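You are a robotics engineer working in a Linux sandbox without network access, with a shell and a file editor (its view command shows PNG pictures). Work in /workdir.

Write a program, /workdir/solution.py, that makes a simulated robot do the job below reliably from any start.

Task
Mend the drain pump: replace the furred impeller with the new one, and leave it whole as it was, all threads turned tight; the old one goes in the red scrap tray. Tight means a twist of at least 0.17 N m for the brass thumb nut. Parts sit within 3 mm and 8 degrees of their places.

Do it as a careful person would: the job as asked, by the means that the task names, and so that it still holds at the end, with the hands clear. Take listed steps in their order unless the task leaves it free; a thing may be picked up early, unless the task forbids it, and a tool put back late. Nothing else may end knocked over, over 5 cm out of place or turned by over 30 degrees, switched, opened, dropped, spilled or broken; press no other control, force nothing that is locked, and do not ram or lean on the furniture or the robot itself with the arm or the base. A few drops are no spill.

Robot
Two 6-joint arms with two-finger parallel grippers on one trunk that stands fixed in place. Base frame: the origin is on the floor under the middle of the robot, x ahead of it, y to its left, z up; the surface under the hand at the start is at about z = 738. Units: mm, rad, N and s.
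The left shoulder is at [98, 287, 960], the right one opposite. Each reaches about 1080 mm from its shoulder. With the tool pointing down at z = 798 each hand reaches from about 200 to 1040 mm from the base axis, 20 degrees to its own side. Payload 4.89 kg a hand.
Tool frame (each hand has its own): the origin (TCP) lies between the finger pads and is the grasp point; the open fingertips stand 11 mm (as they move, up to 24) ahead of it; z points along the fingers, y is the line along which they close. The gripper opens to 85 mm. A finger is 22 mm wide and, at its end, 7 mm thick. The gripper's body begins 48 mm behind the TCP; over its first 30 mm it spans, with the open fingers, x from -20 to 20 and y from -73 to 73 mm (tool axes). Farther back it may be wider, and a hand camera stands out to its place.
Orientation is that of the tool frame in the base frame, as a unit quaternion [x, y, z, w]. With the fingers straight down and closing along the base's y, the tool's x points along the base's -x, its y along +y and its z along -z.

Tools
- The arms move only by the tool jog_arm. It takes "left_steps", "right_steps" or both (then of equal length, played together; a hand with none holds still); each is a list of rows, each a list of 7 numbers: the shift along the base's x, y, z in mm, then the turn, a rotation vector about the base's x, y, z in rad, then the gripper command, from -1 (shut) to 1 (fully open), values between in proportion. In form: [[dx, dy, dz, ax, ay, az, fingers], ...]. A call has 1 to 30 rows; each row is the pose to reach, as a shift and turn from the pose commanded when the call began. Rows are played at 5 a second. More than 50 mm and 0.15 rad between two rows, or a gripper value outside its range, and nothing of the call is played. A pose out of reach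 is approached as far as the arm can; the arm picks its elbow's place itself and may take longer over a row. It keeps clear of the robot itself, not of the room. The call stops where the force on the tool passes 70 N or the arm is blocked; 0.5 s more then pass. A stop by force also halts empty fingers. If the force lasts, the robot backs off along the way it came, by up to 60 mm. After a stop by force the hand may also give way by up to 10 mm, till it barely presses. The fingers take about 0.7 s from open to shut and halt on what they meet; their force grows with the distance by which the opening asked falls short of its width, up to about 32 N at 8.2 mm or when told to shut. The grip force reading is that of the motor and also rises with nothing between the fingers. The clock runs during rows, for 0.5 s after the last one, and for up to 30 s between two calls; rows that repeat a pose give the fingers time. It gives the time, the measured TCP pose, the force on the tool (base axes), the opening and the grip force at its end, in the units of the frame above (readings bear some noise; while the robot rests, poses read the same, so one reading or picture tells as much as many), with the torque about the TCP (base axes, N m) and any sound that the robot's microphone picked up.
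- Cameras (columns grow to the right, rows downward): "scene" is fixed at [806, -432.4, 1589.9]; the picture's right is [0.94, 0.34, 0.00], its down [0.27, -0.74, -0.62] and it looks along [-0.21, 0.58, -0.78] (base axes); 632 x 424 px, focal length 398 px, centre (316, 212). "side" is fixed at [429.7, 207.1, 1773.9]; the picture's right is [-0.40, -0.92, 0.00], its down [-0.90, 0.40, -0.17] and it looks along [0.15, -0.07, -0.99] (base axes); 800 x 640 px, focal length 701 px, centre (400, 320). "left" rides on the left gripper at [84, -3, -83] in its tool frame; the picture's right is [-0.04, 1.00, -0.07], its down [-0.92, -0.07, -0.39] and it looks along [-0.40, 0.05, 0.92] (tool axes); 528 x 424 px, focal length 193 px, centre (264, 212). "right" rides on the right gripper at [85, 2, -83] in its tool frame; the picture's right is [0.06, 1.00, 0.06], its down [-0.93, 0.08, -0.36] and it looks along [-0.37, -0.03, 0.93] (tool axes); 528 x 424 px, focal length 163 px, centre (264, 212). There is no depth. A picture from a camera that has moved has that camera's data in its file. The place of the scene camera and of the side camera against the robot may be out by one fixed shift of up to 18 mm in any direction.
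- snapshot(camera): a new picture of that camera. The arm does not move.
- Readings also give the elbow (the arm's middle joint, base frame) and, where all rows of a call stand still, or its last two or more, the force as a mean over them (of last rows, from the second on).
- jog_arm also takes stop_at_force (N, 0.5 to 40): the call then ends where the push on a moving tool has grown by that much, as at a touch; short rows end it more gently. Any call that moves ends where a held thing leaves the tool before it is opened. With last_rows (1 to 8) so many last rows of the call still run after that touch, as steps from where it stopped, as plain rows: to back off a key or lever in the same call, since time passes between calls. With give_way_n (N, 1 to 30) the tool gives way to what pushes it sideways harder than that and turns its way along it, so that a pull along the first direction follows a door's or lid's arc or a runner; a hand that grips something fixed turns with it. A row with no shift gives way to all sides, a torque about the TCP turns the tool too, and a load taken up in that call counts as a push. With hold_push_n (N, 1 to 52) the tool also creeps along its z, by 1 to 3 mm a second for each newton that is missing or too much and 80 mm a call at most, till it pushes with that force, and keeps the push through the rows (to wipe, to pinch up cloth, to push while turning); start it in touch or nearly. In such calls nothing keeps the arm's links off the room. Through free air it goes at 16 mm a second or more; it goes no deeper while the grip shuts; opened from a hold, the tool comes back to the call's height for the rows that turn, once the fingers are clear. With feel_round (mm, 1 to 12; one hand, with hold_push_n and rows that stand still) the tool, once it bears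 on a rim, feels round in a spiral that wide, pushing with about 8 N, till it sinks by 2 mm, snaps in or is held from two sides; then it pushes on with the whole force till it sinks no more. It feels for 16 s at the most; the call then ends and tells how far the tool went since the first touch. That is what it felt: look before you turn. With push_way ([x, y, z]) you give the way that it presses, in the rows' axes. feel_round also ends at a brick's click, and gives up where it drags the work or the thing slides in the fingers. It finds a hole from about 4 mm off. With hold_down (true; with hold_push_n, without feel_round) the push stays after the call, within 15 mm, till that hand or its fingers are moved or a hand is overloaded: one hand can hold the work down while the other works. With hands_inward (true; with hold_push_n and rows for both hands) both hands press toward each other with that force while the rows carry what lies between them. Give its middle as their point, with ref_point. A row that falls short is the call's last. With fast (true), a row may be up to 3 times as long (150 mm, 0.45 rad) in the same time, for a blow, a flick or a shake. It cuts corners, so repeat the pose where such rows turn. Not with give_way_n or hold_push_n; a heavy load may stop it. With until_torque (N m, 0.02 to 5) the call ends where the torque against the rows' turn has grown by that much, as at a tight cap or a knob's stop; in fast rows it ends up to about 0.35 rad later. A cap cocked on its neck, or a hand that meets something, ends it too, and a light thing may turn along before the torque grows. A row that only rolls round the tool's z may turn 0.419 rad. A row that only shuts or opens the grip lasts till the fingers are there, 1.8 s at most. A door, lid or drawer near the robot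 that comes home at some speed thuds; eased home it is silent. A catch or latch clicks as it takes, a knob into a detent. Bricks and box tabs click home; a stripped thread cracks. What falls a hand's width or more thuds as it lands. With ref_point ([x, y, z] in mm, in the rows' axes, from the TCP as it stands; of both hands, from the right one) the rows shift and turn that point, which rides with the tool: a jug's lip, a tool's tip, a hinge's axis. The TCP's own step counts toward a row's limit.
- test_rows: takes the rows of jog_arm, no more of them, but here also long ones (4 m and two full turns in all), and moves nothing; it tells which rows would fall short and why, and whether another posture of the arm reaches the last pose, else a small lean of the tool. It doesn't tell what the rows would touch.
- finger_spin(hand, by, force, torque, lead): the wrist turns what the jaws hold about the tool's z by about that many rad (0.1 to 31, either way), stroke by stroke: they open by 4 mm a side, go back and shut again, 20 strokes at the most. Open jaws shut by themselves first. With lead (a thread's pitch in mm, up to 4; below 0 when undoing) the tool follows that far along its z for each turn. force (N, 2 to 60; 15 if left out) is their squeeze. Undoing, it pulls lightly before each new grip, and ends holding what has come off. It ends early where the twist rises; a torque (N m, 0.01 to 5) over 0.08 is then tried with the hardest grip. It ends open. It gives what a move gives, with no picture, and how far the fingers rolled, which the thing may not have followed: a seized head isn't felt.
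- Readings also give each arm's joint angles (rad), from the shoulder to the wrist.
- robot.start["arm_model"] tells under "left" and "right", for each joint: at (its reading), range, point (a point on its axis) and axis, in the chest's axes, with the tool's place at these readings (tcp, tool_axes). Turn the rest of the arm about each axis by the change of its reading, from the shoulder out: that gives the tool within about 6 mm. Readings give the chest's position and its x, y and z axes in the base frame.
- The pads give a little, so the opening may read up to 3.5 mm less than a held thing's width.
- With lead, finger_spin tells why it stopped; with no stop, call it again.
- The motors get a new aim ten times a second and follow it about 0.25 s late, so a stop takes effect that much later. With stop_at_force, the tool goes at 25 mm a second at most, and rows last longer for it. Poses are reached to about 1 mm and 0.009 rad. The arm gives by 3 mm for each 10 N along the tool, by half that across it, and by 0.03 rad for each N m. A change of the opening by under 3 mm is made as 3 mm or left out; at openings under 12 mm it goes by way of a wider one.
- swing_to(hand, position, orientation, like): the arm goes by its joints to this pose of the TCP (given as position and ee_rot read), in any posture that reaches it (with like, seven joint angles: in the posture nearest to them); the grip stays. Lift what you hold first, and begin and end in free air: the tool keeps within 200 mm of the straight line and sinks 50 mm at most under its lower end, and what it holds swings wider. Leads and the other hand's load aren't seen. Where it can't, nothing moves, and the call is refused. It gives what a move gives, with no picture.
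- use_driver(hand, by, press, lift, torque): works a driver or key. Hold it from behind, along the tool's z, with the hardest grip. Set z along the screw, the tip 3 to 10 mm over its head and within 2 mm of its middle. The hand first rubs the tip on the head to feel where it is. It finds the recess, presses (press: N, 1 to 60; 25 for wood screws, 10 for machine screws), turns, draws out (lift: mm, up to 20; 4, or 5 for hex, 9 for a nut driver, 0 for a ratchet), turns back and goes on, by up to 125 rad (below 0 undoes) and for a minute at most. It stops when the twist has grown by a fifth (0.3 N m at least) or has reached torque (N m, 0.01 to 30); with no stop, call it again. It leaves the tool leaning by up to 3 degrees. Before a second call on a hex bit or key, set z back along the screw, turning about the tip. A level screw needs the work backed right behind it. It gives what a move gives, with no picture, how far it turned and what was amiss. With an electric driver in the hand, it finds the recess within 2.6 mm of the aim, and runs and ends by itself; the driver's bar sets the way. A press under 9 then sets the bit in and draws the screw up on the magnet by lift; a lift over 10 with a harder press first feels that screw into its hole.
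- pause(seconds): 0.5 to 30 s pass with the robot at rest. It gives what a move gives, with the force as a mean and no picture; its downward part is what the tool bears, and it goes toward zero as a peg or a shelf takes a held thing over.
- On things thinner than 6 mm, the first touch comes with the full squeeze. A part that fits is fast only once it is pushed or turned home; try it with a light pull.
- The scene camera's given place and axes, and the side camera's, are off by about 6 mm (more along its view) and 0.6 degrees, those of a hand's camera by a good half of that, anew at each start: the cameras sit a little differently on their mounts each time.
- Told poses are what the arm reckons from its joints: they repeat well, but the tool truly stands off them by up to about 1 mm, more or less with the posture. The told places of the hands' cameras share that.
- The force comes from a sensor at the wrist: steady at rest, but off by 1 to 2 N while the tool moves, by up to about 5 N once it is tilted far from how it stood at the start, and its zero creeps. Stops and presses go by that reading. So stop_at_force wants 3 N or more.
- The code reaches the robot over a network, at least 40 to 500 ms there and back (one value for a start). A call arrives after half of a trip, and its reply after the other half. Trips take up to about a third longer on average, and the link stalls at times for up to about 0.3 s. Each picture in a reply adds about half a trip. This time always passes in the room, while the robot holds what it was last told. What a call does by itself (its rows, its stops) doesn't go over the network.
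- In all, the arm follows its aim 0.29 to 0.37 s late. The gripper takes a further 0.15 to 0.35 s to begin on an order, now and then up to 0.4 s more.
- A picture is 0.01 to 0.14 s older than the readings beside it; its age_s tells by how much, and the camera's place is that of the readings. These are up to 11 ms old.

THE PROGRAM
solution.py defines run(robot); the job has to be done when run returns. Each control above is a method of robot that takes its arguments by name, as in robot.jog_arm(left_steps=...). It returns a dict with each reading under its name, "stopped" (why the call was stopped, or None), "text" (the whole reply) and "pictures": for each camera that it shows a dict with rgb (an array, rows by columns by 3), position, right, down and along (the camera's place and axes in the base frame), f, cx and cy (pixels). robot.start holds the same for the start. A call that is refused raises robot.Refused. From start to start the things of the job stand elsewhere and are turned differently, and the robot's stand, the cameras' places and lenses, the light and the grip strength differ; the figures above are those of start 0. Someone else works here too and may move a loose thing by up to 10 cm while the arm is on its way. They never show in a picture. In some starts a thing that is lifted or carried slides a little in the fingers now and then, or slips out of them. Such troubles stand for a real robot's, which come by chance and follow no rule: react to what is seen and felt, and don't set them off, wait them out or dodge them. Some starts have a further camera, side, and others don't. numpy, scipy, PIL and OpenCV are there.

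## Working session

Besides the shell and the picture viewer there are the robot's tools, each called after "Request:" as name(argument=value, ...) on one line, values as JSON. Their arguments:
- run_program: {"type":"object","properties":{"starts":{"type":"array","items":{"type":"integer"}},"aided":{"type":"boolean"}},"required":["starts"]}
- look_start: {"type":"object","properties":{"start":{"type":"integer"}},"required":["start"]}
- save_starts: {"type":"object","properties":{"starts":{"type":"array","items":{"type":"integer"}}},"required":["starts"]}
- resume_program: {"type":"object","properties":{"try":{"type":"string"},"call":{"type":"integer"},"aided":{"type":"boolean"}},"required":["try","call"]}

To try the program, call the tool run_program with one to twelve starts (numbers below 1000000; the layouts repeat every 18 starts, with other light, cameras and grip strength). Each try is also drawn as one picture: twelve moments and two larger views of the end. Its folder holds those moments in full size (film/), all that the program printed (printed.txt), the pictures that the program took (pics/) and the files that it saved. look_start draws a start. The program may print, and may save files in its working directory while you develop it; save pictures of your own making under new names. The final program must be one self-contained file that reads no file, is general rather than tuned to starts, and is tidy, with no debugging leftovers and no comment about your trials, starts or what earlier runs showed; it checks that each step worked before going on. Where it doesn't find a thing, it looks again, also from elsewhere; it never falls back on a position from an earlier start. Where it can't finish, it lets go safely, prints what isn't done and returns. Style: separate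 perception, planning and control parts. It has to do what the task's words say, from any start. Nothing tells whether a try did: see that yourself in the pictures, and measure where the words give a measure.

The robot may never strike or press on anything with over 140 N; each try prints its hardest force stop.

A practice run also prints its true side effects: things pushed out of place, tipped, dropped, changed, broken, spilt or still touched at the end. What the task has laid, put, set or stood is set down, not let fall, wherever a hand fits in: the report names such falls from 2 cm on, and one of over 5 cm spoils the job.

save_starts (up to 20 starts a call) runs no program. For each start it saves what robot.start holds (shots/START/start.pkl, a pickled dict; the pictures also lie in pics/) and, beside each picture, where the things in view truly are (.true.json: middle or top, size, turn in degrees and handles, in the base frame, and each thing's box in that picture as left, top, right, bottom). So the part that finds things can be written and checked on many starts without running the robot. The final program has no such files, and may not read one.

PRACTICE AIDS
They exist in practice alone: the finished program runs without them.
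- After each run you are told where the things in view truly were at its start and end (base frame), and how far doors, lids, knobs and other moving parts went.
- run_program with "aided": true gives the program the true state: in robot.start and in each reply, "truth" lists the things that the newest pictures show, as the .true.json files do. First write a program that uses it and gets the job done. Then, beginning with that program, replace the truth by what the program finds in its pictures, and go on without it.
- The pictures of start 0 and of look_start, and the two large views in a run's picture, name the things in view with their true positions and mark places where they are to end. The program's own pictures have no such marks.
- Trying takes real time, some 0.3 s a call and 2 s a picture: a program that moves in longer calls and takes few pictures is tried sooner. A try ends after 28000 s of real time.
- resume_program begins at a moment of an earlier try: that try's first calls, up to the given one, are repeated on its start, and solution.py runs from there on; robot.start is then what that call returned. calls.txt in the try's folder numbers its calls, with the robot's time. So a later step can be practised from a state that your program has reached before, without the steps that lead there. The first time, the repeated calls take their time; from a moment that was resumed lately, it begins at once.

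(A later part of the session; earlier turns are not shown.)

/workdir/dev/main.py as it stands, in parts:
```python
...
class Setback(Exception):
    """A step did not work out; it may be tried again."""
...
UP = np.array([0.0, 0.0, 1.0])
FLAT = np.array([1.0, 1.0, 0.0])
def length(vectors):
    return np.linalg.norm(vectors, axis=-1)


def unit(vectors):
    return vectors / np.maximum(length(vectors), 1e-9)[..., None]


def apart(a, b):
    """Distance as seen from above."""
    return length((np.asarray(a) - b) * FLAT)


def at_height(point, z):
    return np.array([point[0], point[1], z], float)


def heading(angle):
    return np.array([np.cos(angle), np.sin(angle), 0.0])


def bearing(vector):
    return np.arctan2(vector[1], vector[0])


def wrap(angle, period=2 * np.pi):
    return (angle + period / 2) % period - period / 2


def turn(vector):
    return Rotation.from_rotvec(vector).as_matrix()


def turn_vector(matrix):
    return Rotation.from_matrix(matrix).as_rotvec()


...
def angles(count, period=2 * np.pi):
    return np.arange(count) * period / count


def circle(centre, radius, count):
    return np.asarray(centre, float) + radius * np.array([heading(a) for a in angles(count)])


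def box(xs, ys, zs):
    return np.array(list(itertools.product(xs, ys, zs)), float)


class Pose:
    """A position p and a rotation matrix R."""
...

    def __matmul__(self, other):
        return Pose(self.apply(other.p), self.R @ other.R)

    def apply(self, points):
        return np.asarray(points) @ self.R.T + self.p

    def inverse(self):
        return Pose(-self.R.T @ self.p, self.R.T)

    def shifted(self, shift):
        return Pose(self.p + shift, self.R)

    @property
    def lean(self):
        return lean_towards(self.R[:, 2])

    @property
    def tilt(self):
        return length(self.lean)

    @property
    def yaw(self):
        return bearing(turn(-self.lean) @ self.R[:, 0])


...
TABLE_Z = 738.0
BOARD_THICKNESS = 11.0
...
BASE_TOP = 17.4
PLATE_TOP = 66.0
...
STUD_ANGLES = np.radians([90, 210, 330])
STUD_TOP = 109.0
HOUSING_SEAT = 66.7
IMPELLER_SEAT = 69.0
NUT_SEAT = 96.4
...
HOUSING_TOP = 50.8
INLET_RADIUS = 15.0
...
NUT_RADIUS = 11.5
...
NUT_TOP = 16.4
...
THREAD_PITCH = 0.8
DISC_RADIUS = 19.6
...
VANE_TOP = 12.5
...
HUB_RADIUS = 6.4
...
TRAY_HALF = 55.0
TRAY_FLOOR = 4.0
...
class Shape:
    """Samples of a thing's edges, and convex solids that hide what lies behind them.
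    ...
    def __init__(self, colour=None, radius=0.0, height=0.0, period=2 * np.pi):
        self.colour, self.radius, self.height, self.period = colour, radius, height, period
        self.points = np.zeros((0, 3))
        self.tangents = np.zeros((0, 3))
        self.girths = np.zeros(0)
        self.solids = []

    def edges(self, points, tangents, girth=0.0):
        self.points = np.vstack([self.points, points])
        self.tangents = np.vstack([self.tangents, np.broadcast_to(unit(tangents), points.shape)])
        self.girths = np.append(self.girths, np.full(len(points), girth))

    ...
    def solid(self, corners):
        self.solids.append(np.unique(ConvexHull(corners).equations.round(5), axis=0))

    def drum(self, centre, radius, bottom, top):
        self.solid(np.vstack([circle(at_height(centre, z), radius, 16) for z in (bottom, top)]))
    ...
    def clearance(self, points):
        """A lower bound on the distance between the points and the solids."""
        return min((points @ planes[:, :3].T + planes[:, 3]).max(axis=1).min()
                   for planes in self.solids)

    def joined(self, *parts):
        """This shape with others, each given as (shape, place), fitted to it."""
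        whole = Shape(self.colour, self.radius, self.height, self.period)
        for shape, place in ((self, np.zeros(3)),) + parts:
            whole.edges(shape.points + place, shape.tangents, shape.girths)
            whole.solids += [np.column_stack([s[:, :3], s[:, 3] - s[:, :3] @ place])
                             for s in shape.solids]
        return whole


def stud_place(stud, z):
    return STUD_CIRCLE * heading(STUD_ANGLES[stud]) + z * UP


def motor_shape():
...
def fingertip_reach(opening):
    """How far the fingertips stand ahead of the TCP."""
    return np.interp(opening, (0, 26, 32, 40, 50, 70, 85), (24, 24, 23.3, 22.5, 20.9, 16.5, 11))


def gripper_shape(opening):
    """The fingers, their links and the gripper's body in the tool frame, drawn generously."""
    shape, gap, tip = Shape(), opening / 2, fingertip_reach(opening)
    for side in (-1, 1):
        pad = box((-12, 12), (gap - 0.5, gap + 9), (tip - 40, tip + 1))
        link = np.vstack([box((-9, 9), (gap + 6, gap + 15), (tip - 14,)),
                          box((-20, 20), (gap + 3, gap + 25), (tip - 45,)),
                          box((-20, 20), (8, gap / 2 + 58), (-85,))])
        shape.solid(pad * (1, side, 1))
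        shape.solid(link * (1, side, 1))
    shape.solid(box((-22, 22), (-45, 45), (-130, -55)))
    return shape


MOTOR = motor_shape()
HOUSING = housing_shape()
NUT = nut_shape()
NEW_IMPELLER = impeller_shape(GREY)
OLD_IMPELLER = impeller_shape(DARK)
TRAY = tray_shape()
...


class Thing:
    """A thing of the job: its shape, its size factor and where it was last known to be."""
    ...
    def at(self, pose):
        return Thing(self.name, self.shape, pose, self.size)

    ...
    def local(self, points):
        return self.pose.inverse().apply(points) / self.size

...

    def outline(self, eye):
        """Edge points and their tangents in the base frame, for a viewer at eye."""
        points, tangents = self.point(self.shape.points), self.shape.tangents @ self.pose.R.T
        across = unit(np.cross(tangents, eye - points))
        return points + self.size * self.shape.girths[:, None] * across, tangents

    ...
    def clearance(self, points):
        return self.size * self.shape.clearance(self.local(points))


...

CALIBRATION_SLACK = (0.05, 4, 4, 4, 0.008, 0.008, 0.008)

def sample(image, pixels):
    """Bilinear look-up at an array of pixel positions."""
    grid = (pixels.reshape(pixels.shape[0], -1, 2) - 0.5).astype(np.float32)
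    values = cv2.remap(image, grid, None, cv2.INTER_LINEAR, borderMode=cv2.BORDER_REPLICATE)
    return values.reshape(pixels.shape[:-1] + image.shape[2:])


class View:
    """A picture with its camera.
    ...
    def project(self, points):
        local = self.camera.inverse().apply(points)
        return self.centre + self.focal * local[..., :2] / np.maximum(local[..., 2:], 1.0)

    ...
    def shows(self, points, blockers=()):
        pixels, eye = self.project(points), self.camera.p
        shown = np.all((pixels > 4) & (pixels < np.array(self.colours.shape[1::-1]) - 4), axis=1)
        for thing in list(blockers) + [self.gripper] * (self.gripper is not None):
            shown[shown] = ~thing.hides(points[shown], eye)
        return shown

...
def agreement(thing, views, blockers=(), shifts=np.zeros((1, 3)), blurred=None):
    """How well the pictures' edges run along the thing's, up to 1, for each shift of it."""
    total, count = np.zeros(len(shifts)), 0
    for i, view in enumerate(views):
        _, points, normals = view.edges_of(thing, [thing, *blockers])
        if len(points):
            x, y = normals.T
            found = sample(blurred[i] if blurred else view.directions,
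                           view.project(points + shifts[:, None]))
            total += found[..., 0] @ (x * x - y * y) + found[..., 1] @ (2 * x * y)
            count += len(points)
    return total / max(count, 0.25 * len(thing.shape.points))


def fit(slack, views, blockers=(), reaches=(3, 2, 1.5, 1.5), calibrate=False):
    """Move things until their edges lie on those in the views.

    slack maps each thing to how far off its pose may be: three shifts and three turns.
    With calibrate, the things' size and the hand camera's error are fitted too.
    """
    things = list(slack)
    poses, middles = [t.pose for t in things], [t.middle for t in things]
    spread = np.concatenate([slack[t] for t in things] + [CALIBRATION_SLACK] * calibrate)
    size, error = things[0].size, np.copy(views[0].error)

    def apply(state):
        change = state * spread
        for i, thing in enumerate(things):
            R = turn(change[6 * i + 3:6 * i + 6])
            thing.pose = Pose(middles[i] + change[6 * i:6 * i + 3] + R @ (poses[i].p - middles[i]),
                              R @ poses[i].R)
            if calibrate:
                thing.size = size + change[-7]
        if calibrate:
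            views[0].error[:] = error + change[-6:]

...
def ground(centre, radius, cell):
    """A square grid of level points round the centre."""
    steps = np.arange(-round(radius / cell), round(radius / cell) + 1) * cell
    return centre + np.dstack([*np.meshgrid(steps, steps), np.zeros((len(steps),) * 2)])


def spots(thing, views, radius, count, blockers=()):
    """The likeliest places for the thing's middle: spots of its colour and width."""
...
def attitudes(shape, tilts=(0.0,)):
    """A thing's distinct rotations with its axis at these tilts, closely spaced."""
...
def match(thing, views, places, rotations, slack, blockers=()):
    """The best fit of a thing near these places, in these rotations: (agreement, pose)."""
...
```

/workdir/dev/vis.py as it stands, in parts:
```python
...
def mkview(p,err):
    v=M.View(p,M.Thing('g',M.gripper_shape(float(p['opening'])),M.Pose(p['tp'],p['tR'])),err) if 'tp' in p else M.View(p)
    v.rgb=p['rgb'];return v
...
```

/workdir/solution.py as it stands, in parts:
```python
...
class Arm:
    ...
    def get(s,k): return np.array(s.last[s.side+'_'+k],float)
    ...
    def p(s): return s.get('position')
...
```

```bash
cd /workdir/dev && python3 - <<'EOF'
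s=open('src/b_models.py').read()
old=s[s.index('def gripper_shape'):s.index('MOTOR = motor_shape()')]
new='''def gripper_shape(opening):
    """The fingers, their links and the palm, in the hand's frame.

    That is the tool frame turned over: z points from the fingertips to the wrist, and the
    camera sits on the side of -x.
    """
    shape, gap, tip = Shape(), opening / 2, -fingertip_reach(opening)
    for side in (-1, 1):
        pad = box((-11.5, 11.5), (gap, gap + 8), (tip, tip + 40))
        link = np.vstack([box((-9, 9), (gap + 6, gap + 15), (tip + 14,)),
                          box((-20, 20), (gap + 3, gap + 25), (tip + 45,)),
                          box((-20, 20), (8, 63 + gap / 4), (82,))])
        shape.solid(pad * (1, side, 1))
        shape.solid(link * (1, side, 1))
    shape.solid(box((-22, 22), (-45, 45), (55, 130)))
    return shape


'''
s=s.replace(old,new)
s=s.replace('''        self.solids = []

''','''        self.solids = []
        self.corners = np.zeros((0, 3))

''')
s=s.replace('''equations.round(5), axis=0))
''','''equations.round(5), axis=0))
        self.corners = np.vstack([self.corners, corners])
''')
s=s.replace('''                             for s in shape.solids]
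''','''                             for s in shape.solids]
            whole.corners = np.vstack([whole.corners, shape.corners + place])
''')
s=s.replace('''WHOLE_PUMP = MOTOR.joined((HOUSING, HOUSING_SEAT * UP),
                          *((NUT, stud_place(stud, NUT_SEAT)) for stud in range(3)))
''','')
s=s.replace('''    def outline(self, eye):''','''    @property
    def corners(self):
        return self.point(self.shape.corners)

    @property
    def lowest(self):
        return self.corners[:, 2].min()

    def outline(self, eye):''')
open('src/b_models.py','w').write(s)

s=open('src/c_perception.py').read()
s=s.replace("def fit(slack, views, blockers=(), reaches=(3, 2, 1.5, 1.5), calibrate=False):","def fit(slack, views, blockers=(), reaches=(3, 2, 1.5, 1.5), axes=np.eye(3), calibrate=False):")
s=s.replace("three shifts and three turns.\n    With","three shifts and three turns, in\n    the given axes. With").replace("With calibrate, the things' size and the hand camera's error are fitted too.","With calibrate, the things' size and the camera's error are fitted too.")
s=s.replace('''            R = turn(change[6 * i + 3:6 * i + 6])
            thing.pose = Pose(middles[i] + change[6 * i:6 * i + 3] + R @ (poses[i].p - middles[i]),
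                              R @ poses[i].R)''','''            shift, R = axes @ change[6 * i:6 * i + 3], turn(axes @ change[6 * i + 3:6 * i + 6])
            thing.pose = Pose(middles[i] + shift + R @ (poses[i].p - middles[i]), R @ poses[i].R)''')
s+='''def clutter(views, grid, blockers):
    """How far the surface is from bare at each point of a grid: about 0 to 1, 1 if unseen."""
    worst, looks = np.zeros(grid.shape[:2]), np.zeros(grid.shape[:2])
    for view in views:
        shown = view.shows(grid.reshape(-1, 3), blockers).reshape(looks.shape)
        shown = cv2.erode(shown.astype(np.uint8), np.ones((7, 7), np.uint8))
        edges = length(cv2.GaussianBlur(view.directions, (0, 0), 2.0))
        worst = np.maximum(worst, shown * sample(edges, view.project(grid)))
        looks += shown
    return np.where(looks > 0, worst, 1.0)


class Scene:
    """What is known of the things, kept up to date from views."""

    LIKELY, SURE, SHARP = 0.22, 0.45, 0.6

    def __init__(self):
        self.motor = Thing("pump", MOTOR)
        self.housing = Thing("housing", HOUSING)
        self.nuts = [Thing("thumb nut", NUT) for _ in STUD_ANGLES]
        self.old = Thing("furred impeller", OLD_IMPELLER)
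        self.new = Thing("new impeller", NEW_IMPELLER)
        self.tray = Thing("scrap tray", TRAY)
        self.seats = {self.housing: HOUSING_SEAT * UP,
                      self.old: IMPELLER_SEAT * UP, self.new: IMPELLER_SEAT * UP}
        self.seats.update({nut: stud_place(i, NUT_SEAT) for i, nut in enumerate(self.nuts)})
        self.fitted = [self.old, self.housing, *self.nuts]
        self.held = None

    @property
    def floor(self):
        """The height of the board that the pump stands on."""
        return TABLE_Z + BOARD_THICKNESS if self.motor.pose is None else self.motor.pose.p[2]

    @property
    def skyline(self):
        return self.floor + (HOUSING_SEAT + HOUSING_TOP) * self.motor.size

    def others(self, *things):
        """All things with a known place, except these."""
        return [t for t in (self.motor, self.tray, *self.seats)
                if t.pose is not None and t not in things]

    def seat(self, part):
        return Pose(self.motor.point(self.seats[part]), self.motor.pose.R)

    def gap(self, part):
        """How far a part stands above its seat."""
        return part.pose.p[2] - self.seat(part).p[2]

    def outer_parts(self):
        """The parts on the pump that can be seen."""
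        covered = (self.old, self.new) if self.housing in self.fitted else ()
        return [part for part in self.fitted if part not in covered]

    def whole_pump(self):
        shape = MOTOR.joined(*((part.shape, self.seats[part]) for part in self.outer_parts()))
        return Thing("pump", shape, self.motor.pose, self.motor.size)

    def guess(self, thing, point):
        return thing.at(Pose(at_height(point, self.floor)))

    def put_pump(self, pose):
        """Take the pump, with its parts as they sit on it, to be at this pose."""
        before, self.motor.pose = self.motor.pose, pose
        for part in self.fitted:
            part.pose = self.seat(part) if before is None else pose @ before.inverse() @ part.pose

    def sight_pump(self, views, centre, radius, enough):
        """Find the pump roughly, its height included."""
        pump = self.guess(self.whole_pump(), centre)
        merit, pose = match(pump, views, spots(pump, views, radius, 3), attitudes(pump.shape),
                            (12, 12, 7, 0, 0, 0.1))
        if merit >= enough:
            self.put_pump(pose)
        return merit >= enough

    def calibrate(self, views):
        """Measure the parts' size and the hand camera's error on views of the closed pump."""
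        pump = self.whole_pump()
        fit({pump: (5, 5, 5, 0, 0, 0.05)}, views, reaches=(10, 8, 6, 4, 3, 2), calibrate=True)
        self.put_pump(pump.pose)
        self.resize(pump.size)
        for part in self.fitted:
            part.pose = self.seat(part)
        things = [self.motor, *self.outer_parts()]
        fit({thing: (1, 1, 2, 0, 0, 0.02) for thing in things}, views, calibrate=True)
        good = all(agreement(thing, views, things)[0] > self.SURE for thing in things)
        self.resize(self.motor.size if good else 1.0)
        views[0].error[:] *= good
        return good

    def resize(self, size):
        for part in (self.motor, *self.seats):
            part.size = size

    def track_pump(self, views, radius=0):
        """Follow the pump and its parts; with a radius, search that far if it has been moved."""
        pump, blockers = self.whole_pump(), self.others(self.motor, *self.fitted)
        nearby = [turn(a * UP) @ pump.pose.R for a in np.linspace(-0.15, 0.15, 7)]
        merit, pose = match(pump, views, [pump.middle], nearby, (3, 3, 0, 0, 0, 0.05), blockers)
        if merit < self.SURE and radius:
            places = [pump.middle, *spots(pump, views, radius, 3, blockers)]
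            merit, pose = match(pump, views, places, attitudes(pump.shape),
                                (12, 12, 0, 0, 0, 0.1), blockers)
        if merit < self.SURE:
            return False
        self.put_pump(pose)
        slack = {part: (1, 1, 1.5, 0, 0, 0.03) for part in self.outer_parts()}
        fit({self.motor: (1, 1, 0, 0, 0, 0.02), **slack}, views, blockers)
        return True

    def find(self, thing, views, centre, radius):
        """Find a loose thing, however it lies, within a radius of the centre."""
        guess, blockers = self.guess(thing, centre), self.others(thing)
        twins = [t for t in blockers if t.shape is thing.shape]
        places = [place for place in spots(guess, views, radius, 3 + len(twins), blockers)
                  if all(apart(place, twin.middle) > thing.shape.radius for twin in twins)]
        off = max(4.0, thing.shape.radius / 4)
        slack = (off, off, 4, 0.15, 0.15, 0.15)
        merit, pose = match(guess, views, places, attitudes(thing.shape), slack, blockers)
        if merit < self.SHARP or pose.tilt > 0.1:
            tipped = match(guess, views, places, attitudes(thing.shape, (0.5,)), slack, blockers)
            merit, pose = max((merit, pose), tipped, key=lambda found: found[0])
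        if merit >= self.SURE:
            thing.pose = pose
        return merit >= self.SURE

    def confirm(self, thing, views):
        """Refine a thing's pose, provided that the newest view still shows it there."""
        guess, blockers = thing.at(thing.pose), self.others(thing)
        tilt = 0.1 if thing.pose.tilt > 0.1 else 0.0
        if not tilt:
            guess.pose = Pose(thing.middle - thing.size * thing.shape.height * UP,
                              turn(thing.pose.yaw * UP))
        fit({guess: (1.5, 1.5, 2, tilt, tilt, 0.05)}, views, blockers, (4, 3, 2, 1.5, 1.5))
        there = agreement(guess, views[-1:], blockers)[0] >= 0.8 * self.SURE
        if there:
            thing.pose = guess.pose
        return there

    def see_held(self, view):
        """The pose of the held thing in this view from the hand, or None if it isn't seen."""
        hand, thing = view.gripper.pose, self.held
        steps = np.arange(-8, 8.5, 0.5)
        shifts = box(steps, (0,), steps[::2]) @ hand.R.T
        merits = agreement(thing, [view], (), shifts) - 0.01 * length(shifts)
        guess = thing.at(thing.pose.shifted(shifts[merits.argmax()]))
        fit({guess: (1, 0.3, 1, 0.01, 0.08, 0.03)}, [view], axes=hand.R)
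        return guess.pose if agreement(guess, [view])[0] >= 0.8 * self.SURE else None


'''
open('src/c_perception.py','w').write(s)

s=open('src/a_geometry.py').read()
s=s.replace('''    def __matmul__(self, other):''','''    @classmethod
    def facing(cls, p, yaw, lean=(0.0, 0.0, 0.0)):
        return cls(p, turn(lean) @ turn(yaw * UP))

    def __matmul__(self, other):''')
open('src/a_geometry.py','w').write(s)
s=open('vis.py').read()
s=s.replace("M.Pose(p['tp'],p['tR'])","M.Pose(p['tp'],p['tR']@np.diag([-1.,1,-1]))")
open('vis.py','w').write(s)
EOF
cat > src/d_planning.py <<'EOF'
# ======================================================================================
# Planning: what an arm can reach, how to take a thing, where to put it, where to hold.
# ======================================================================================

WRIST_LIMIT = 2.8
CAMERA_CORNERS = box((-112, -60), (-25, 25), (62, 115))
WRIST_CORNERS = np.vstack([circle(z * UP, 42, 8) for z in (80, 160, 240)])


class Reach:
    """An arm's geometry: its upright first axis, with the tool set off to one side."""

    TOOL, SET_OFF, WRIST_LINK, STRETCH = 242.0, 133.0, 100.0, 803.0

    def __init__(self, base):
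        self.base = np.asarray(base, float)
        self.side = np.sign(self.base[1])

    def neutral_yaw(self, point):
        """The hand's yaw over this point with the wrist in the middle of its range."""
        return bearing(point - self.base) + self.side * np.arcsin(self.SET_OFF / apart(point, self.base))

    def wrist(self, pose):
        return wrap(pose.yaw - self.neutral_yaw(pose.apply(self.TOOL * UP)))

    def over(self, point, wrist=0.0):
        """The upright hand at this point, with this wrist angle."""
        return Pose.facing(point, self.neutral_yaw(point) + wrist)

    def excess(self, pose):
        """How far a pose of the hand lies beyond reach; negative if it is within it."""
        span = pose.apply(self.TOOL * UP) - self.base
        out = np.sqrt(apart(span, 0) ** 2 - self.SET_OFF ** 2) - self.WRIST_LINK
        return np.hypot(out, span[2]) - self.STRETCH

    def inward(self, point):
        return unit((self.base - point) * FLAT)

    def drawn_in(self, pose):
        """The pose, moved towards the arm as far as needed to reach it."""
        while self.excess(pose) > 0:
            pose = pose.shifted(3 * self.inward(pose.p))
        return pose

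    def leant(self, pose, pivot, lift):
        """The pose, leant about a pivot as far as needed to reach it from lift above."""
        R = turn(0.02 * np.cross(UP, self.inward(pivot)))
        while self.excess(pose.shifted(lift * UP)) > 0:
            pose = Pose(pivot + R @ (pose.p - pivot), R @ pose.R)
            if pose.tilt > 0.9:
                raise Setback("the place is out of reach")
        return pose


class Hold:
    """How a part is pinched: its width there, and the heights of the pinch and the fingertips."""

    def __init__(self, part):
        k = part.size
        if part.shape is NUT:
            self.width, self.tips, spare = 2 * NUT_RADIUS * k, NUT_TOP * k - 8.2, 8.5
        elif part.shape is HOUSING:
            self.width, self.tips, spare = 2 * INLET_RADIUS * k, HOUSING_TOP * k - 16.0, 17.0
        else:
            self.width, self.tips, spare = 2 * HUB_RADIUS * k, VANE_TOP * k + 1.8, 13.0
        self.opening = self.width + spare
        self.pinch = self.tips + 5.0

    def grasp(self, twist, pitch=0.0):
        """The hand's pose in the part's frame; a pitch tips it about the line of the pinch."""
        R = turn(twist * UP) @ turn((0, pitch, 0))
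        return Pose(self.pinch * UP + R @ UP * (fingertip_reach(0) - self.pinch + self.tips), R)


def hand_corners(opening):
    return np.vstack([gripper_shape(opening).corners, CAMERA_CORNERS, WRIST_CORNERS])


def plan_grasp(reach, part, obstacles, goal=None):
    """A reachable, clear pose of the hand on a part, as nearly along its axis as can be."""
    hold = Hold(part)
    corners = hand_corners(hold.opening)
    for pitch in np.arange(0, 1.6, 0.1):
        options = []
        for twist, way in itertools.product(angles(24), (1, -1) if pitch else (1,)):
            grasp = hold.grasp(twist, way * pitch)
            hand = part.pose @ grasp
            wrist = max(abs(reach.wrist(pose @ grasp)) for pose in (part.pose, goal or part.pose))
            if hand.tilt > 1.1 or wrist > WRIST_LIMIT - 0.3 or reach.excess(hand.shifted(40 * UP)) > 0:
                continue
            points = hand.apply(corners)
            room = min(thing.clearance(points) for thing in obstacles)
            if room > 2 and points[:, 2].min() > part.lowest + 1:
                options.append((wrist + 4 * abs(hand.R[2, 1]) + 2 * hand.R[2, 0]
                                - min(room, 30) / 10, hand))
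        if options:
            return min(options, key=lambda option: option[0])[1]
    raise Setback(f"the hand can't get at the {part.name}")


def plan_parking(reach, scene, part, views):
    """A bare spot for a part, beside the pump and out of the other hand's way."""
    cell, pump = 3.0, scene.motor.pose.p
    grid = ground(pump, 300, cell)
    radius = part.size * apart(part.shape.corners, 0).max()
    others = scene.others(part)
    patch = cv2.getStructuringElement(cv2.MORPH_ELLIPSE, (2 * round((radius + 22) / cell) + 1,) * 2)
    cost = 10 * np.maximum(cv2.dilate(clutter(views, grid, scene.others()), patch), 0.1)
    cost += apart(grid, pump + (0, 170 * reach.side, 0)) / 200 + abs(grid[..., 0] - pump[0]) / 200
    cost += 2 * ((grid[..., 1] - pump[1]) * reach.side < -40)
    cost += np.maximum(apart(grid, reach.base) - reach.STRETCH, 0) / 20
    for thing in others:
        room = apart(grid, thing.pose.p) - apart(thing.corners, thing.pose.p).max() - radius
        cost += np.maximum(30 - room, 0) / 5
    return grid[np.unravel_index(cost.argmin(), cost.shape)]


def plan_hold_down(reach, motor, on_plate):
    """Where the other hand's shut fingertips bear on the pump, coming in at a slant.

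    A corner of the wooden base keeps the pump from turning and leaves the nuts free. The
    plate, between two studs, keeps it from lifting.
    """
    way = bearing(reach.base - motor.pose.p)
    if on_plate:
        points, slant = [34 * heading(a + np.pi) + PLATE_TOP * UP for a in STUD_ANGLES], 0.96
    else:
        points, slant = box((-65, 65), (-48, 48), (BASE_TOP,)), 0.87
    point = min(motor.point(points), key=lambda p: apart(p, reach.base))
    outward = bearing(point - motor.pose.p)
    way = outward + np.clip(wrap(way - outward), -0.7, 0.7)
    pose = Pose.facing(point, way + reach.side * np.pi / 2, slant * heading(way + np.pi / 2))
    return pose @ Pose((0, 7 * np.sign(pose.R[2, 1]), fingertip_reach(0)))


EOF
cat > src/e_control.py <<'EOF'
# ======================================================================================
# Control
# ======================================================================================

TURNED_OVER = np.diag([-1.0, 1.0, -1.0])


class Arm:
    """One arm. Its aim is the pose of the hand last commanded, which rows count from."""

    ROWS, STEP, TURN_STEP, ROLL_STEP = 30, 35.0, 0.135, 0.41

    def __init__(self, robot, side):
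        start = robot.start
        self.robot, self.side, self.reply = robot, side, start
        first_axis = np.array(start["arm_model"][side]["point"][0], float)
        self.reach = Reach(start["chest position"] + first_axis @ np.array(start["chest axes"]))
        self.camera_error = np.zeros(6)
        self.aim = self.pose
        self.fingers = 1.0

    def read(self, name):
        return np.array(self.reply[f"{self.side}_{name}"], float)

    @property
    def pose(self):
        return Pose(self.read("position"),
                    Rotation.from_quat(self.read("ee_rot")).as_matrix() @ TURNED_OVER)

    @property
    def opening(self):
        return float(self.read("opening"))

    @property
    def push(self):
        """The upward force on the tool."""
        return self.read("contact_force")[2]

    @property
    def twist(self):
        """The torque on the tool about the vertical; tightening makes it rise."""
        return self.read("torque")[2]

    def view_from(self, reply):
        gripper = Thing("gripper", gripper_shape(self.opening), self.pose)
        return View(reply["pictures"][self.side], gripper, self.camera_error)

    def look(self):
        return self.view_from(self.robot.snapshot(camera=self.side))

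    def play(self, poses, **options):
        """Go through the poses, a row each. True if the call was stopped on the way."""
        for first in range(0, len(poses), self.ROWS):
            part, rows, turned = poses[first:first + self.ROWS], [], np.zeros(3)
            for pose in part:
                short = turn_vector(pose.R @ self.aim.R.T)
                turned = min((short, short - 2 * np.pi * unit(short)), key=lambda v: length(v - turned))
                rows.append([*map(float, pose.p - self.aim.p), *map(float, turned), self.fingers])
            self.reply = self.robot.jog_arm(**{f"{self.side}_steps": rows}, **options)
            stopped = bool(self.reply["stopped"])
            if stopped and "row's line" in self.reply["text"]:
                way = unit(part[-1].p - self.aim.p)
                self.aim = self.aim.shifted(way * ((self.pose.p - self.aim.p) @ way))
            elif stopped or "hold_push_n" in options:
                self.aim = self.pose
            else:
                self.aim = part[-1]
            if stopped:
                return True
        return False

    def stretch(self, start, end, step=STEP):
        """The rows from one pose to another, turning the way that the wrist allows."""
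        def unwound(pose):
            return self.reach.neutral_yaw(pose.apply(Reach.TOOL * UP)) + self.reach.wrist(pose)

        shift, lean, yaw = end.p - start.p, end.lean - start.lean, unwound(end) - unwound(start)
        rolling = length(shift) < 0.9 and max(start.tilt, end.tilt) < 0.02
        count = int(max(length(shift) / step, np.hypot(yaw, length(lean))
                        / (self.ROLL_STEP if rolling else self.TURN_STEP))) + 1
        return [Pose.facing(start.p + t * shift, start.yaw + t * yaw, start.lean + t * lean)
                for t in np.linspace(0, 1, count + 1)[1:]]

    def go(self, *waypoints, opening=None, step=STEP):
        """Move through free air, and make sure of getting there."""
        if opening is not None:
            self.ask_opening(opening)
        poses = []
        for start, end in zip((self.aim, *waypoints), waypoints):
            poses += self.stretch(start, end, step) + [end]
        stopped = self.play(poses)
        if stopped or not self.arrived():
            self.aim = self.pose
            raise Setback(f"the {self.side} hand did not get where it was sent")

    def arrived(self):
        return (length(self.pose.p - self.aim.p) < 5
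                and length(turn_vector(self.pose.R @ self.aim.R.T)) < 0.05)

    def shift(self, shift, step=2.0):
        """A short, slow move that may press or pull on something."""
        end = self.aim.shifted(shift)
        return self.play(self.stretch(self.aim, end, step) + [end, end])

    def feel(self, shift, step=1.5, force=4.0):
        """Move until something is touched. True if it was."""
        return self.play(self.stretch(self.aim, self.aim.shifted(shift), step), stop_at_force=force)

    def feel_round(self, width):
        """Feel for the hole or pin that the held thing has narrowly missed."""
        self.play([self.aim] * 3, hold_push_n=6, feel_round=width)

    def press(self, force, unloaded):
        """Sink until the hand presses this hard. True if it does."""
        for _ in range(10):
            missing = force - (self.push - unloaded)
            if missing < 0.15 * force:
                return True
            self.shift(-np.clip(missing / 3, 1, 4) * UP)
        return False

    def roll_to(self, wrist, rise=0.0, **options):
        end = self.reach.over(self.aim.p + rise * UP, wrist)
        return self.play(self.stretch(self.aim, end), **options)

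    def rest(self):
        self.play([self.aim] * 2)

    def ask_opening(self, opening):
        self.fingers = float(np.clip(opening / 42.5 - 1, -1, 1))

    def open_to(self, opening):
        self.ask_opening(opening)
        self.play([self.aim])

    def shut_on(self, width):
        """Shut the fingers. True if they have met something about this wide."""
        self.open_to(0)
        return self.holds(width)

    def holds(self, width):
        return -4.5 < self.opening - width < 3.5


EOF
cat > src/f_job.py <<'EOF'
# ======================================================================================
# The job
# ======================================================================================

TIGHT = 0.17
TIGHTEN_TO = 0.30
BENCH_MIDDLE = np.array([680.0, 0.0, 0.0])
BENCH_RADIUS = 560.0
LOOKOUTS = ((680, 200, 1090), (640, -80, 1090), (560, 420, 1090), (760, 120, 1060))


class Handling:
    """Looking for things, taking them and putting them down, with one hand helping the other."""

    def __init__(self, robot):
        self.robot, self.scene = robot, Scene()
        self.hand, self.helper = Arm(robot, "left"), Arm(robot, "right")
        self.in_hand = None
        self.steadying = None
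        self.pump_views = []

    # ----- getting about

    def cruise_height(self):
        hang = fingertip_reach(0)
        if self.scene.held:
            hang = max(hang, -self.scene.held.at(self.in_hand).lowest)
        return self.scene.skyline + 14 + hang

    def go(self, *waypoints, **options):
        try:
            self.hand.go(*waypoints, **options)
        finally:
            self.check_hold()

    def travel(self, goal, opening=None):
        """Take the hand up, across and down to a pose."""
        hand, reach = self.hand, self.hand.reach
        height = max(self.cruise_height(), goal.p[2])
        up = reach.drawn_in(Pose(at_height(hand.aim.p, max(height, hand.aim.p[2])), hand.aim.R))
        across = reach.drawn_in(Pose(at_height(goal.p, height), goal.R))
        if up.p[2] > hand.aim.p[2] + 1:
            self.go(up, step=25)
        route = [across]
        if max(up.tilt, across.tilt) < 0.02 and abs(reach.wrist(across) - reach.wrist(up)) > 1.2:
            route.insert(0, reach.over(up.p, reach.wrist(across)))
        if length(goal.p - across.p) > 0.01:
            route.append(goal)
        self.go(*route, opening=opening)

    def withdraw(self, arm):
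        """Take an empty hand up and to its own side."""
        rest = arm.reach.over(at_height(arm.reach.base + (430, 0, 0), 1080))
        lifted = Pose(at_height(arm.aim.p, max(arm.aim.p[2], self.scene.skyline + 90)), arm.aim.R)
        arm.go(arm.reach.drawn_in(lifted), rest)

    # ----- looking

    def look_around(self, point, wrists=(-1.0, 1.0), above=0.0):
        """Views from over a point, with the camera swung to its different sides."""
        reach, views = self.hand.reach, []
        place = reach.drawn_in(Pose(at_height(point, self.cruise_height() + above))).p
        for wrist in sorted(wrists, reverse=bool(reach.wrist(self.hand.aim) > 0)):
            self.travel(reach.over(place, wrist), None if self.scene.held else 70)
            views.append(self.look())
        return views

    def look(self):
        view = self.hand.look()
        if self.scene.held:
            for corners in self.scene.held.at(self.in_hand).pieces():
                view.gripper.shape.solid(corners)
        return view

    def overviews(self):
        """Sets of views of the whole bench, each from somewhere else."""
        for x, y, z in LOOKOUTS:
            self.travel(self.hand.reach.over(np.array([x, y * self.hand.reach.side, z])),
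                        None if self.scene.held else 85)
            yield [self.look(), View(self.robot.snapshot(camera="scene")["pictures"]["scene"])]

    def likely_places(self, thing):
        """Where to look for a thing: where it last was, then wherever something is like it."""
        if thing.pose is not None:
            yield thing.pose.p
        self.stop_steadying()
        guess, tried = self.scene.guess(thing, BENCH_MIDDLE), []
        for views in self.overviews():
            for place in spots(guess, views, BENCH_RADIUS, 3, self.scene.others(thing, *self.scene.fitted)):
                if all(apart(place, other) > 80 for other in tried):
                    tried.append(place)
                    yield place

    def locate(self, thing):
        """Find a thing and measure it from right above. Gives the views."""
        def found(views, centre, radius):
            if thing is self.scene.motor:
                return self.scene.track_pump(views, centre, radius)
            return self.scene.find(thing, views, centre, radius)

        for place in self.likely_places(thing):
            views = self.look_around(place)
            if not found(views, place, 160):
                continue
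            if apart(thing.pose.p, place) < 40:
                return views
            views = self.look_around(thing.pose.p)
            if found(views, thing.pose.p, 130):
                return views
        raise Setback(f"the {thing.name} can't be found")

    def locate_pump(self):
        self.pump_views = self.locate(self.scene.motor)

    # ----- holding

    def take(self, part):
        """Note that the shut fingers now carry this part."""
        self.scene.held, self.in_hand = part, self.hand.pose.inverse() @ part.pose
        self.in_hand.p[1] = 0.0
        if part in self.scene.fitted:
            self.scene.fitted.remove(part)

    def check_hold(self):
        """Keep the held part's pose up to date, and notice if it has gone."""
        part = self.scene.held
        if part:
            part.pose = self.hand.pose @ self.in_hand
            if self.hand.opening < 0.5 * Hold(part).width:
                self.scene.held = None
                part.pose = self.scene.guess(part, part.pose.p).pose
                raise Setback(f"the {part.name} slipped out of the fingers")

    def check_grasp(self, view=None):
        """Look how the part sits in the fingers. True if it sits straight and deep enough."""
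        part = self.scene.held
        seen = self.scene.see_held(view or self.hand.look())
        if seen is None:
            return False
        slid = length(part.at(seen).middle - part.middle)
        if slid > 1.5 or length(seen.lean - part.pose.lean) > 0.08 or part.shape is HOUSING:
            part.pose, self.in_hand = seen, self.hand.pose.inverse() @ seen
        off = self.in_hand.apply(Hold(part).grasp(0).p)
        return self.in_hand.tilt < 0.06 and abs(off[0]) < 1.5 and abs(off[2]) < 3

    def reach_for(self, part, grasp, views):
        """Bring the open fingers round a part, with a last look on the way, and shut them."""
        hand, hold = self.hand, Hold(part)
        relative = part.pose.inverse() @ grasp
        self.travel(grasp @ Pose(25 * UP), hold.opening)
        if not self.scene.confirm(part, [*views, self.look()]):
            raise Setback(f"the {part.name} is no longer where it was seen")
        grasp = Pose((part.pose @ relative).p, grasp.R)
        hand.go(grasp @ Pose(22 * UP))
        if hand.feel(grasp.p - hand.aim.p, step=3, force=5) and length(grasp.p - hand.pose.p) > 2.5:
            raise Setback(f"the fingers met something on their way to the {part.name}")
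        hand.rest()
        unloaded = hand.push
        if not hand.shut_on(hold.width):
            raise Setback(f"the fingers missed the {part.name}")
        return unloaded

    def fetch(self, part, goal=None):
        """End with a loose part sitting straight in the fingers, taking it anew if need be."""
        for _ in range(5):
            if self.scene.held is not part:
                views = self.locate(part)
                grasp = plan_grasp(self.hand.reach, part, self.scene.others(part), goal)
                self.reach_for(part, grasp, views)
                self.take(part)
                self.go(self.hand.aim.shifted(25 * UP), step=10)
            if self.check_grasp():
                return
            self.park()
        raise Setback(f"the {part.name} won't sit straight in the fingers")

    def hand_for(self, point, yaw=None):
        """The hand's pose that has the held part upright at a point, by default with the wrist at ease."""
        if yaw is None:
            yaw = self.hand.reach.neutral_yaw(point) - self.in_hand.inverse().yaw
        return Pose.facing(point, yaw) @ self.in_hand.inverse()

    def lower(self, height, step=1.5):
        """Lower the held part until it touches, or its foot is at this height. True on a touch."""
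        touched = self.hand.feel((height - self.scene.held.lowest) * UP, step)
        self.check_hold()
        return touched

    def release(self):
        """Open the fingers a little and draw them off the part."""
        part, self.scene.held = self.scene.held, None
        self.hand.open_to(Hold(part).opening if part else self.hand.opening + 10)
        self.hand.go(self.hand.aim @ Pose(25 * UP), step=10)

    def set_down(self, point):
        part = self.scene.held
        goal = self.hand.reach.leant(self.hand_for(point), point, 70)
        goal = goal.shifted((point[2] - part.at(goal @ self.in_hand).lowest) * UP)
        self.travel(goal.shifted(60 * UP))
        if self.lower(point[2] + 7, step=5):
            raise Setback(f"something lies where the {part.name} was to go")
        if not self.lower(point[2] - BOARD_THICKNESS - 8):
            raise Setback(f"there is nothing under the {part.name} to set it on")
        self.release()

    def park(self):
        self.set_down(plan_parking(self.hand.reach, self.scene, self.scene.held, self.pump_views))

    # ----- the helping hand

    def steady(self, force, on_plate=False):
        """Hold the pump down with the other hand."""
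        helper = self.helper
        self.steadying = pose = plan_hold_down(helper.reach, self.scene.motor, on_plate)
        helper.go((pose @ Pose(110 * UP)).shifted(70 * UP), (pose @ Pose(30 * UP)).shifted(14 * UP),
                  opening=0)
        blocked = helper.feel(pose.p + 7 * UP - helper.aim.p, step=5, force=8)
        helper.rest()
        unloaded = helper.push
        if blocked or not helper.feel(-16 * UP, force=5) or not helper.press(force, unloaded):
            raise Setback("the other hand could not hold the pump down")

    def stop_steadying(self):
        if self.steadying:
            helper, self.steadying = self.helper, None
            helper.shift((helper.pose.p[2] + 8 - helper.aim.p[2]) * UP, step=4)
            helper.go((helper.aim @ Pose(90 * UP)).shifted(20 * UP))
            self.withdraw(helper)


class Repair(Handling):
    """The steps of the job. Each looks afresh, so that it can be taken again after a setback."""

    def __init__(self, robot):
        super().__init__(robot)
        self.pump_shift = np.zeros(3)

    def steps(self):
        nuts = self.scene.nuts
        return [("find the pump", self.survey),
                ("measure the pump's height", self.touch_pump),
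                ("bring the pump within reach", self.draw_pump_in),
                *((f"take off thumb nut {i + 1}", self.remove_nut, n) for i, n in enumerate(nuts)),
                ("take off the housing", self.remove_housing),
                ("put the furred impeller in the scrap tray", self.scrap_old),
                ("fit the new impeller", self.fit_new),
                ("refit the housing", self.fit_housing),
                *((f"screw on thumb nut {i + 1}", self.fit_nut, n) for i, n in enumerate(nuts)),
                *((f"tighten thumb nut {i + 1}", self.tighten, n) for i, n in enumerate(nuts)),
                ("put the pump back in its place", self.return_pump),
                ("check the work", self.inspect)]

    # ----- getting ready

    def survey(self):
        scene, start = self.scene, self.robot.start
        first = [self.hand.view_from(start), self.helper.view_from(start), View(start["pictures"]["scene"])]
        self.withdraw(self.helper)
        for views in itertools.chain([first], self.overviews()):
            if not scene.sight_pump(views, BENCH_MIDDLE, BENCH_RADIUS, scene.LIKELY):
                continue
            centre = scene.motor.pose.p
            if apart(centre, self.helper.reach.base) < apart(centre, self.hand.reach.base) - 80:
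                self.hand, self.helper = self.helper, self.hand
                self.withdraw(self.helper)
            high = self.look_around(centre, (-0.8, 0.8), above=100)
            if not scene.sight_pump(high, centre, 160, scene.LIKELY):
                continue
            self.pump_views = self.look_around(scene.motor.pose.p, (-2.2, -0.75, 0.75, 2.2), above=10)
            if scene.calibrate(high + self.pump_views):
                return
        raise Setback("the pump can't be found")

    def touch_pump(self):
        """Touch the inlet's rim, so that seen heights and felt ones agree."""
        scene, hand = self.scene, self.hand
        self.locate_pump()
        rim = scene.housing.point(HOUSING_TOP * UP) + fingertip_reach(0) * UP
        self.travel(hand.reach.over(rim + 14 * UP), opening=19 * scene.motor.size)
        if not hand.feel(-28 * UP, step=1) or abs(hand.pose.p[2] - rim[2]) > 11:
            raise Setback("the pump's top is not where it was seen")
        error = hand.pose.p[2] - rim[2]
        hand.camera_error[2] += error
        scene.put_pump(scene.motor.pose.shifted(error * UP))
        self.locate_pump()

    def carry_pump(self, shift):
        """Move the closed pump by its inlet, barely off the board."""
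        scene, hand = self.scene, self.hand
        self.stop_steadying()
        self.locate_pump()
        before = scene.motor.pose.p
        grip = scene.housing.pose.p + Hold(scene.housing).grasp(0).p
        self.reach_for(scene.housing, hand.reach.over(grip), self.pump_views)
        hand.shift(10 * UP)
        hand.shift(shift, step=5)
        hand.shift(-10 * UP)
        self.release()
        scene.put_pump(scene.motor.pose.shifted(shift))
        self.locate_pump()
        self.pump_shift += scene.motor.pose.p - before

    def draw_pump_in(self):
        reach, motor = self.hand.reach, self.scene.motor
        for _ in range(3):
            far = at_height(motor.pose.p - 55 * reach.inward(motor.pose.p), self.cruise_height())
            if reach.excess(Pose(far)) < 0:
                return
            self.carry_pump((reach.excess(Pose(far)) + 10) * reach.inward(far))
        raise Setback("the pump is out of reach")

    def return_pump(self):
        self.stop_steadying()
        if length(self.pump_shift) > 10:
            self.carry_pump(-self.pump_shift)
        if length(self.pump_shift) > 10:
            raise Setback("the pump did not come along")

    def steady_base(self):
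        self.locate_pump()
        if not self.steadying:
            self.draw_pump_in()
            self.steady(15)
            self.locate_pump()

    # ----- taking it apart

    def grip_fitted_nut(self, nut, wrist):
        self.steady_base()
        grasp = self.hand.reach.over(nut.pose.p + Hold(nut).grasp(0).p, wrist)
        return self.reach_for(nut, grasp, self.pump_views)

    def regrip(self, nut, wrist, place):
        hand, hold = self.hand, Hold(nut)
        hand.open_to(hold.opening)
        hand.go(hand.reach.over(place, hand.reach.wrist(hand.aim)), hand.reach.over(place, wrist))
        unloaded = hand.push, hand.twist
        if not hand.shut_on(hold.width):
            raise Setback("the fingers missed the thumb nut")
        return unloaded

    def is_fast(self, unloaded):
        """Pull lightly on what the fingers hold. True if it stays where it is."""
        self.hand.shift(2.5 * UP)
        return self.hand.push - unloaded < -2.2

    def remove_nut(self, nut):
        hand = self.hand
        if nut in self.scene.fitted:
            unloaded = self.grip_fitted_nut(nut, -WRIST_LIMIT)
            place, in_hand = hand.aim.p, hand.pose.inverse() @ nut.pose
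            rise = THREAD_PITCH * WRIST_LIMIT / np.pi
            for stroke in range(16):
                if stroke:
                    unloaded, _ = self.regrip(nut, -WRIST_LIMIT, place + min(stroke * rise, 6) * UP)
                hand.roll_to(WRIST_LIMIT, rise)
                if not self.is_fast(unloaded) and not self.is_fast(unloaded):
                    break
            else:
                raise Setback("the thumb nut does not come off")
            nut.pose = hand.pose @ in_hand
            self.take(nut)
            self.go(hand.aim.shifted(12 * UP), step=4)
            self.check_grasp()
        elif self.scene.held is not nut:
            self.fetch(nut)
        self.park()

    def remove_housing(self):
        scene, hand, housing = self.scene, self.hand, self.scene.housing
        if housing in scene.fitted:
            self.locate_pump()
            grasp = hand.reach.over(housing.pose.p + Hold(housing).grasp(0).p)
            unloaded = self.reach_for(housing, grasp, self.pump_views)
            hand.shift(8 * UP)
            if hand.push - unloaded < -6:
                hand.shift(-8 * UP)
                raise Setback("the housing does not lift off")
            housing.pose = housing.pose.shifted(8 * UP)
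            self.take(housing)
            self.go(hand.aim.shifted(25 * UP), step=4)
            self.check_grasp()
        elif scene.held is not housing:
            self.fetch(housing)
        self.park()

    def pull_old(self):
        scene, hand, old = self.scene, self.hand, self.scene.old
        self.stop_steadying()
        old.pose = scene.seat(old)
        self.locate_pump()
        helper = plan_hold_down(self.helper.reach, scene.motor, on_plate=True)
        grasp = Pose.facing(scene.seat(old).p + Hold(old).grasp(0).p, bearing(helper.R[:, 2]))
        grasp = hand.reach.over(grasp.p, np.clip(hand.reach.wrist(grasp), -WRIST_LIMIT, WRIST_LIMIT))
        unloaded = self.reach_for(old, grasp, self.pump_views)
        start, in_hand = hand.pose.p[2], hand.pose.inverse() @ old.pose
        self.steady(28, on_plate=True)
        for _ in range(5):
            hand.shift(6 * UP, step=1)
            if not hand.holds(Hold(old).width):
                raise Setback("the fingers slid off the furred impeller")
            if hand.push - unloaded > -2.2 and hand.pose.p[2] > start + 10:
                break
        else:
            hand.shift((start - hand.aim.p[2]) * UP)
            raise Setback("the furred impeller does not come off")
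        old.pose = hand.pose @ in_hand
        self.take(old)
        self.go(hand.aim.shifted(15 * UP), step=4)
        self.check_grasp()
        self.stop_steadying()

    def in_tray(self):
        scene = self.scene
        views = self.locate(scene.tray)
        return (scene.find(scene.old, views, scene.tray.pose.p, TRAY_HALF)
                and abs(scene.tray.local(scene.old.middle)[:2]).max() < TRAY_HALF - DISC_RADIUS / 2)

    def scrap_old(self):
        scene = self.scene
        if scene.old in scene.fitted:
            self.locate(scene.tray)
            self.pull_old()
        elif scene.held is not scene.old:
            if self.in_tray():
                return
            self.fetch(scene.old)
        self.locate(scene.tray)
        floor = scene.tray.point(TRAY_FLOOR * UP)
        self.set_down(floor + 8 * self.hand.reach.inward(floor))
        if not self.in_tray():
            raise Setback("the furred impeller is not in the tray")

    # ----- putting it together

    def thread_on(self, part, tips, within):
        """Lower the held part over the shaft or the studs, until it is within so much of its seat.

        tips is how far above its seat it first meets them. Gives the unloaded push.
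        """
        scene, hand = self.scene, self.hand

        def over_seat(height):
            seat = scene.seat(part)
            if part.shape is NUT:
                pose = hand.reach.over(seat.p, WRIST_LIMIT)
                return Pose(seat.p + height * UP - pose.R @ self.in_hand.p, pose.R)
            easy = (self.hand_for(seat.p) @ self.in_hand).yaw
            return self.hand_for(seat.p + height * UP, easy + wrap(seat.yaw - easy, part.shape.period))

        self.locate_pump()
        self.travel(over_seat(tips + 12))
        if not self.check_grasp():
            raise Setback(f"the {part.name} has slid in the fingers")
        self.go(over_seat(tips + 3), step=4)
        unloaded = hand.push
        self.lower(scene.seat(part).p[2] - 4, step=1.2)
        if scene.gap(part) > within:
            hand.feel_round(3)
            self.check_hold()
        if scene.gap(part) > within:
            self.go(hand.aim.shifted(20 * UP), step=4)
            raise Setback(f"the {part.name} does not go on")
        return unloaded

    def leave_fitted(self, part):
        self.check_hold()
        self.scene.fitted.append(part)
        self.scene.held = None

    def is_seated(self, part, views, within):
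        seat = self.scene.seat(part)
        return (self.scene.confirm(part, views) and length(part.pose.p - seat.p) < within
                and (part.shape is not HOUSING or abs(wrap(part.pose.yaw - seat.yaw)) < 0.1))

    def check_seated(self, part):
        self.locate_pump()
        if not self.is_seated(part, self.pump_views, 2.5):
            self.scene.fitted.remove(part)
            raise Setback(f"the {part.name} is not in its seat")

    def fit_new(self):
        hand, new = self.hand, self.scene.new
        if new not in self.scene.fitted:
            self.fetch(new)
            unloaded = self.thread_on(new, tips=22, within=8)
            for force in (25, 48):
                hand.press(force, unloaded)
                hand.shift((hand.pose.p[2] - hand.aim.p[2]) * UP, step=3)
                if self.is_fast(unloaded):
                    break
            hand.press(12, unloaded)
            hand.shift((hand.pose.p[2] - hand.aim.p[2]) * UP)
            self.leave_fitted(new)
            self.release()
        self.check_seated(new)

    def fit_housing(self):
        hand, housing = self.hand, self.scene.housing
        if housing not in self.scene.fitted:
            self.fetch(housing, self.scene.seat(housing))
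            unloaded = self.thread_on(housing, tips=28, within=4)
            hand.press(10, unloaded)
            hand.shift((hand.pose.p[2] - hand.aim.p[2]) * UP)
            self.leave_fitted(housing)
            self.release()
        self.check_seated(housing)

    def start_nut(self, nut):
        """Set a nut on its stud and turn it until the thread has caught."""
        hand = self.hand
        self.fetch(nut)
        unloaded = self.thread_on(nut, tips=(STUD_TOP - NUT_SEAT) * nut.size, within=9)
        place = hand.pose.p
        for stroke in range(3):
            if stroke:
                hand.shift(-1.5 * UP)
                unloaded, _ = self.regrip(nut, WRIST_LIMIT, place)
            hand.shift(-1.5 * UP)
            hand.roll_to(-WRIST_LIMIT, -0.7, until_torque=0.15)
            hand.shift(1.5 * UP)
            if self.is_fast(unloaded):
                hand.shift(-2.5 * UP)
                return self.leave_fitted(nut)
        self.go(hand.aim.shifted(15 * UP), step=4)
        raise Setback("the thumb nut's thread does not catch")

    def fit_nut(self, nut):
        scene, hand = self.scene, self.hand
        if nut in scene.fitted:
            self.grip_fitted_nut(nut, WRIST_LIMIT)
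        else:
            if not self.steadying:
                self.steady_base()
            self.start_nut(nut)
        seated = scene.seat(nut).p[2] + Hold(nut).grasp(0).p[2]
        place, sink = hand.aim.p, THREAD_PITCH * WRIST_LIMIT / np.pi
        for stroke in range(14):
            height = max(place[2] - stroke * sink, seated + sink)
            _, slack = self.regrip(nut, WRIST_LIMIT, at_height(place, height))
            rise = max(0.16 - (hand.twist - slack), 0.1)
            if hand.roll_to(-WRIST_LIMIT, -sink, until_torque=float(rise)) and height < seated + 2.5:
                break
        else:
            raise Setback("the thumb nut does not run down")
        self.release()
        nut.pose = scene.seat(nut)

    def tighten(self, nut):
        """Turn a nut on in small steps until the wrist measures a safe margin over tight."""
        hand = self.hand
        self.grip_fitted_nut(nut, 1.5)
        place = hand.aim.p
        for _ in range(8):
            _, slack = self.regrip(nut, 1.5, place)
            wrist = 1.5
            while wrist > -1.5:
                wrist -= 0.3 if hand.twist - slack < 0.1 else 0.12
                hand.roll_to(wrist)
                if hand.twist - slack >= TIGHTEN_TO:
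                    print(f"thumb nut tightened to {hand.twist - slack:.2f} N m")
                    return self.release()
        raise Setback("the thumb nut does not get tight")

    def inspect(self):
        self.locate_pump()
        for part in self.scene.outer_parts():
            if not self.is_seated(part, self.pump_views, 2.5):
                raise Setback(f"the {part.name} is not in its seat")
        self.scrap_old()

    # ----- seeing it through

    def recover(self):
        """After a setback, free the hands from whatever they are not meant to carry."""
        if self.scene.held is None:
            self.release()
        self.stop_steadying()

    def attempt(self, action, *arguments):
        for _ in range(5):
            try:
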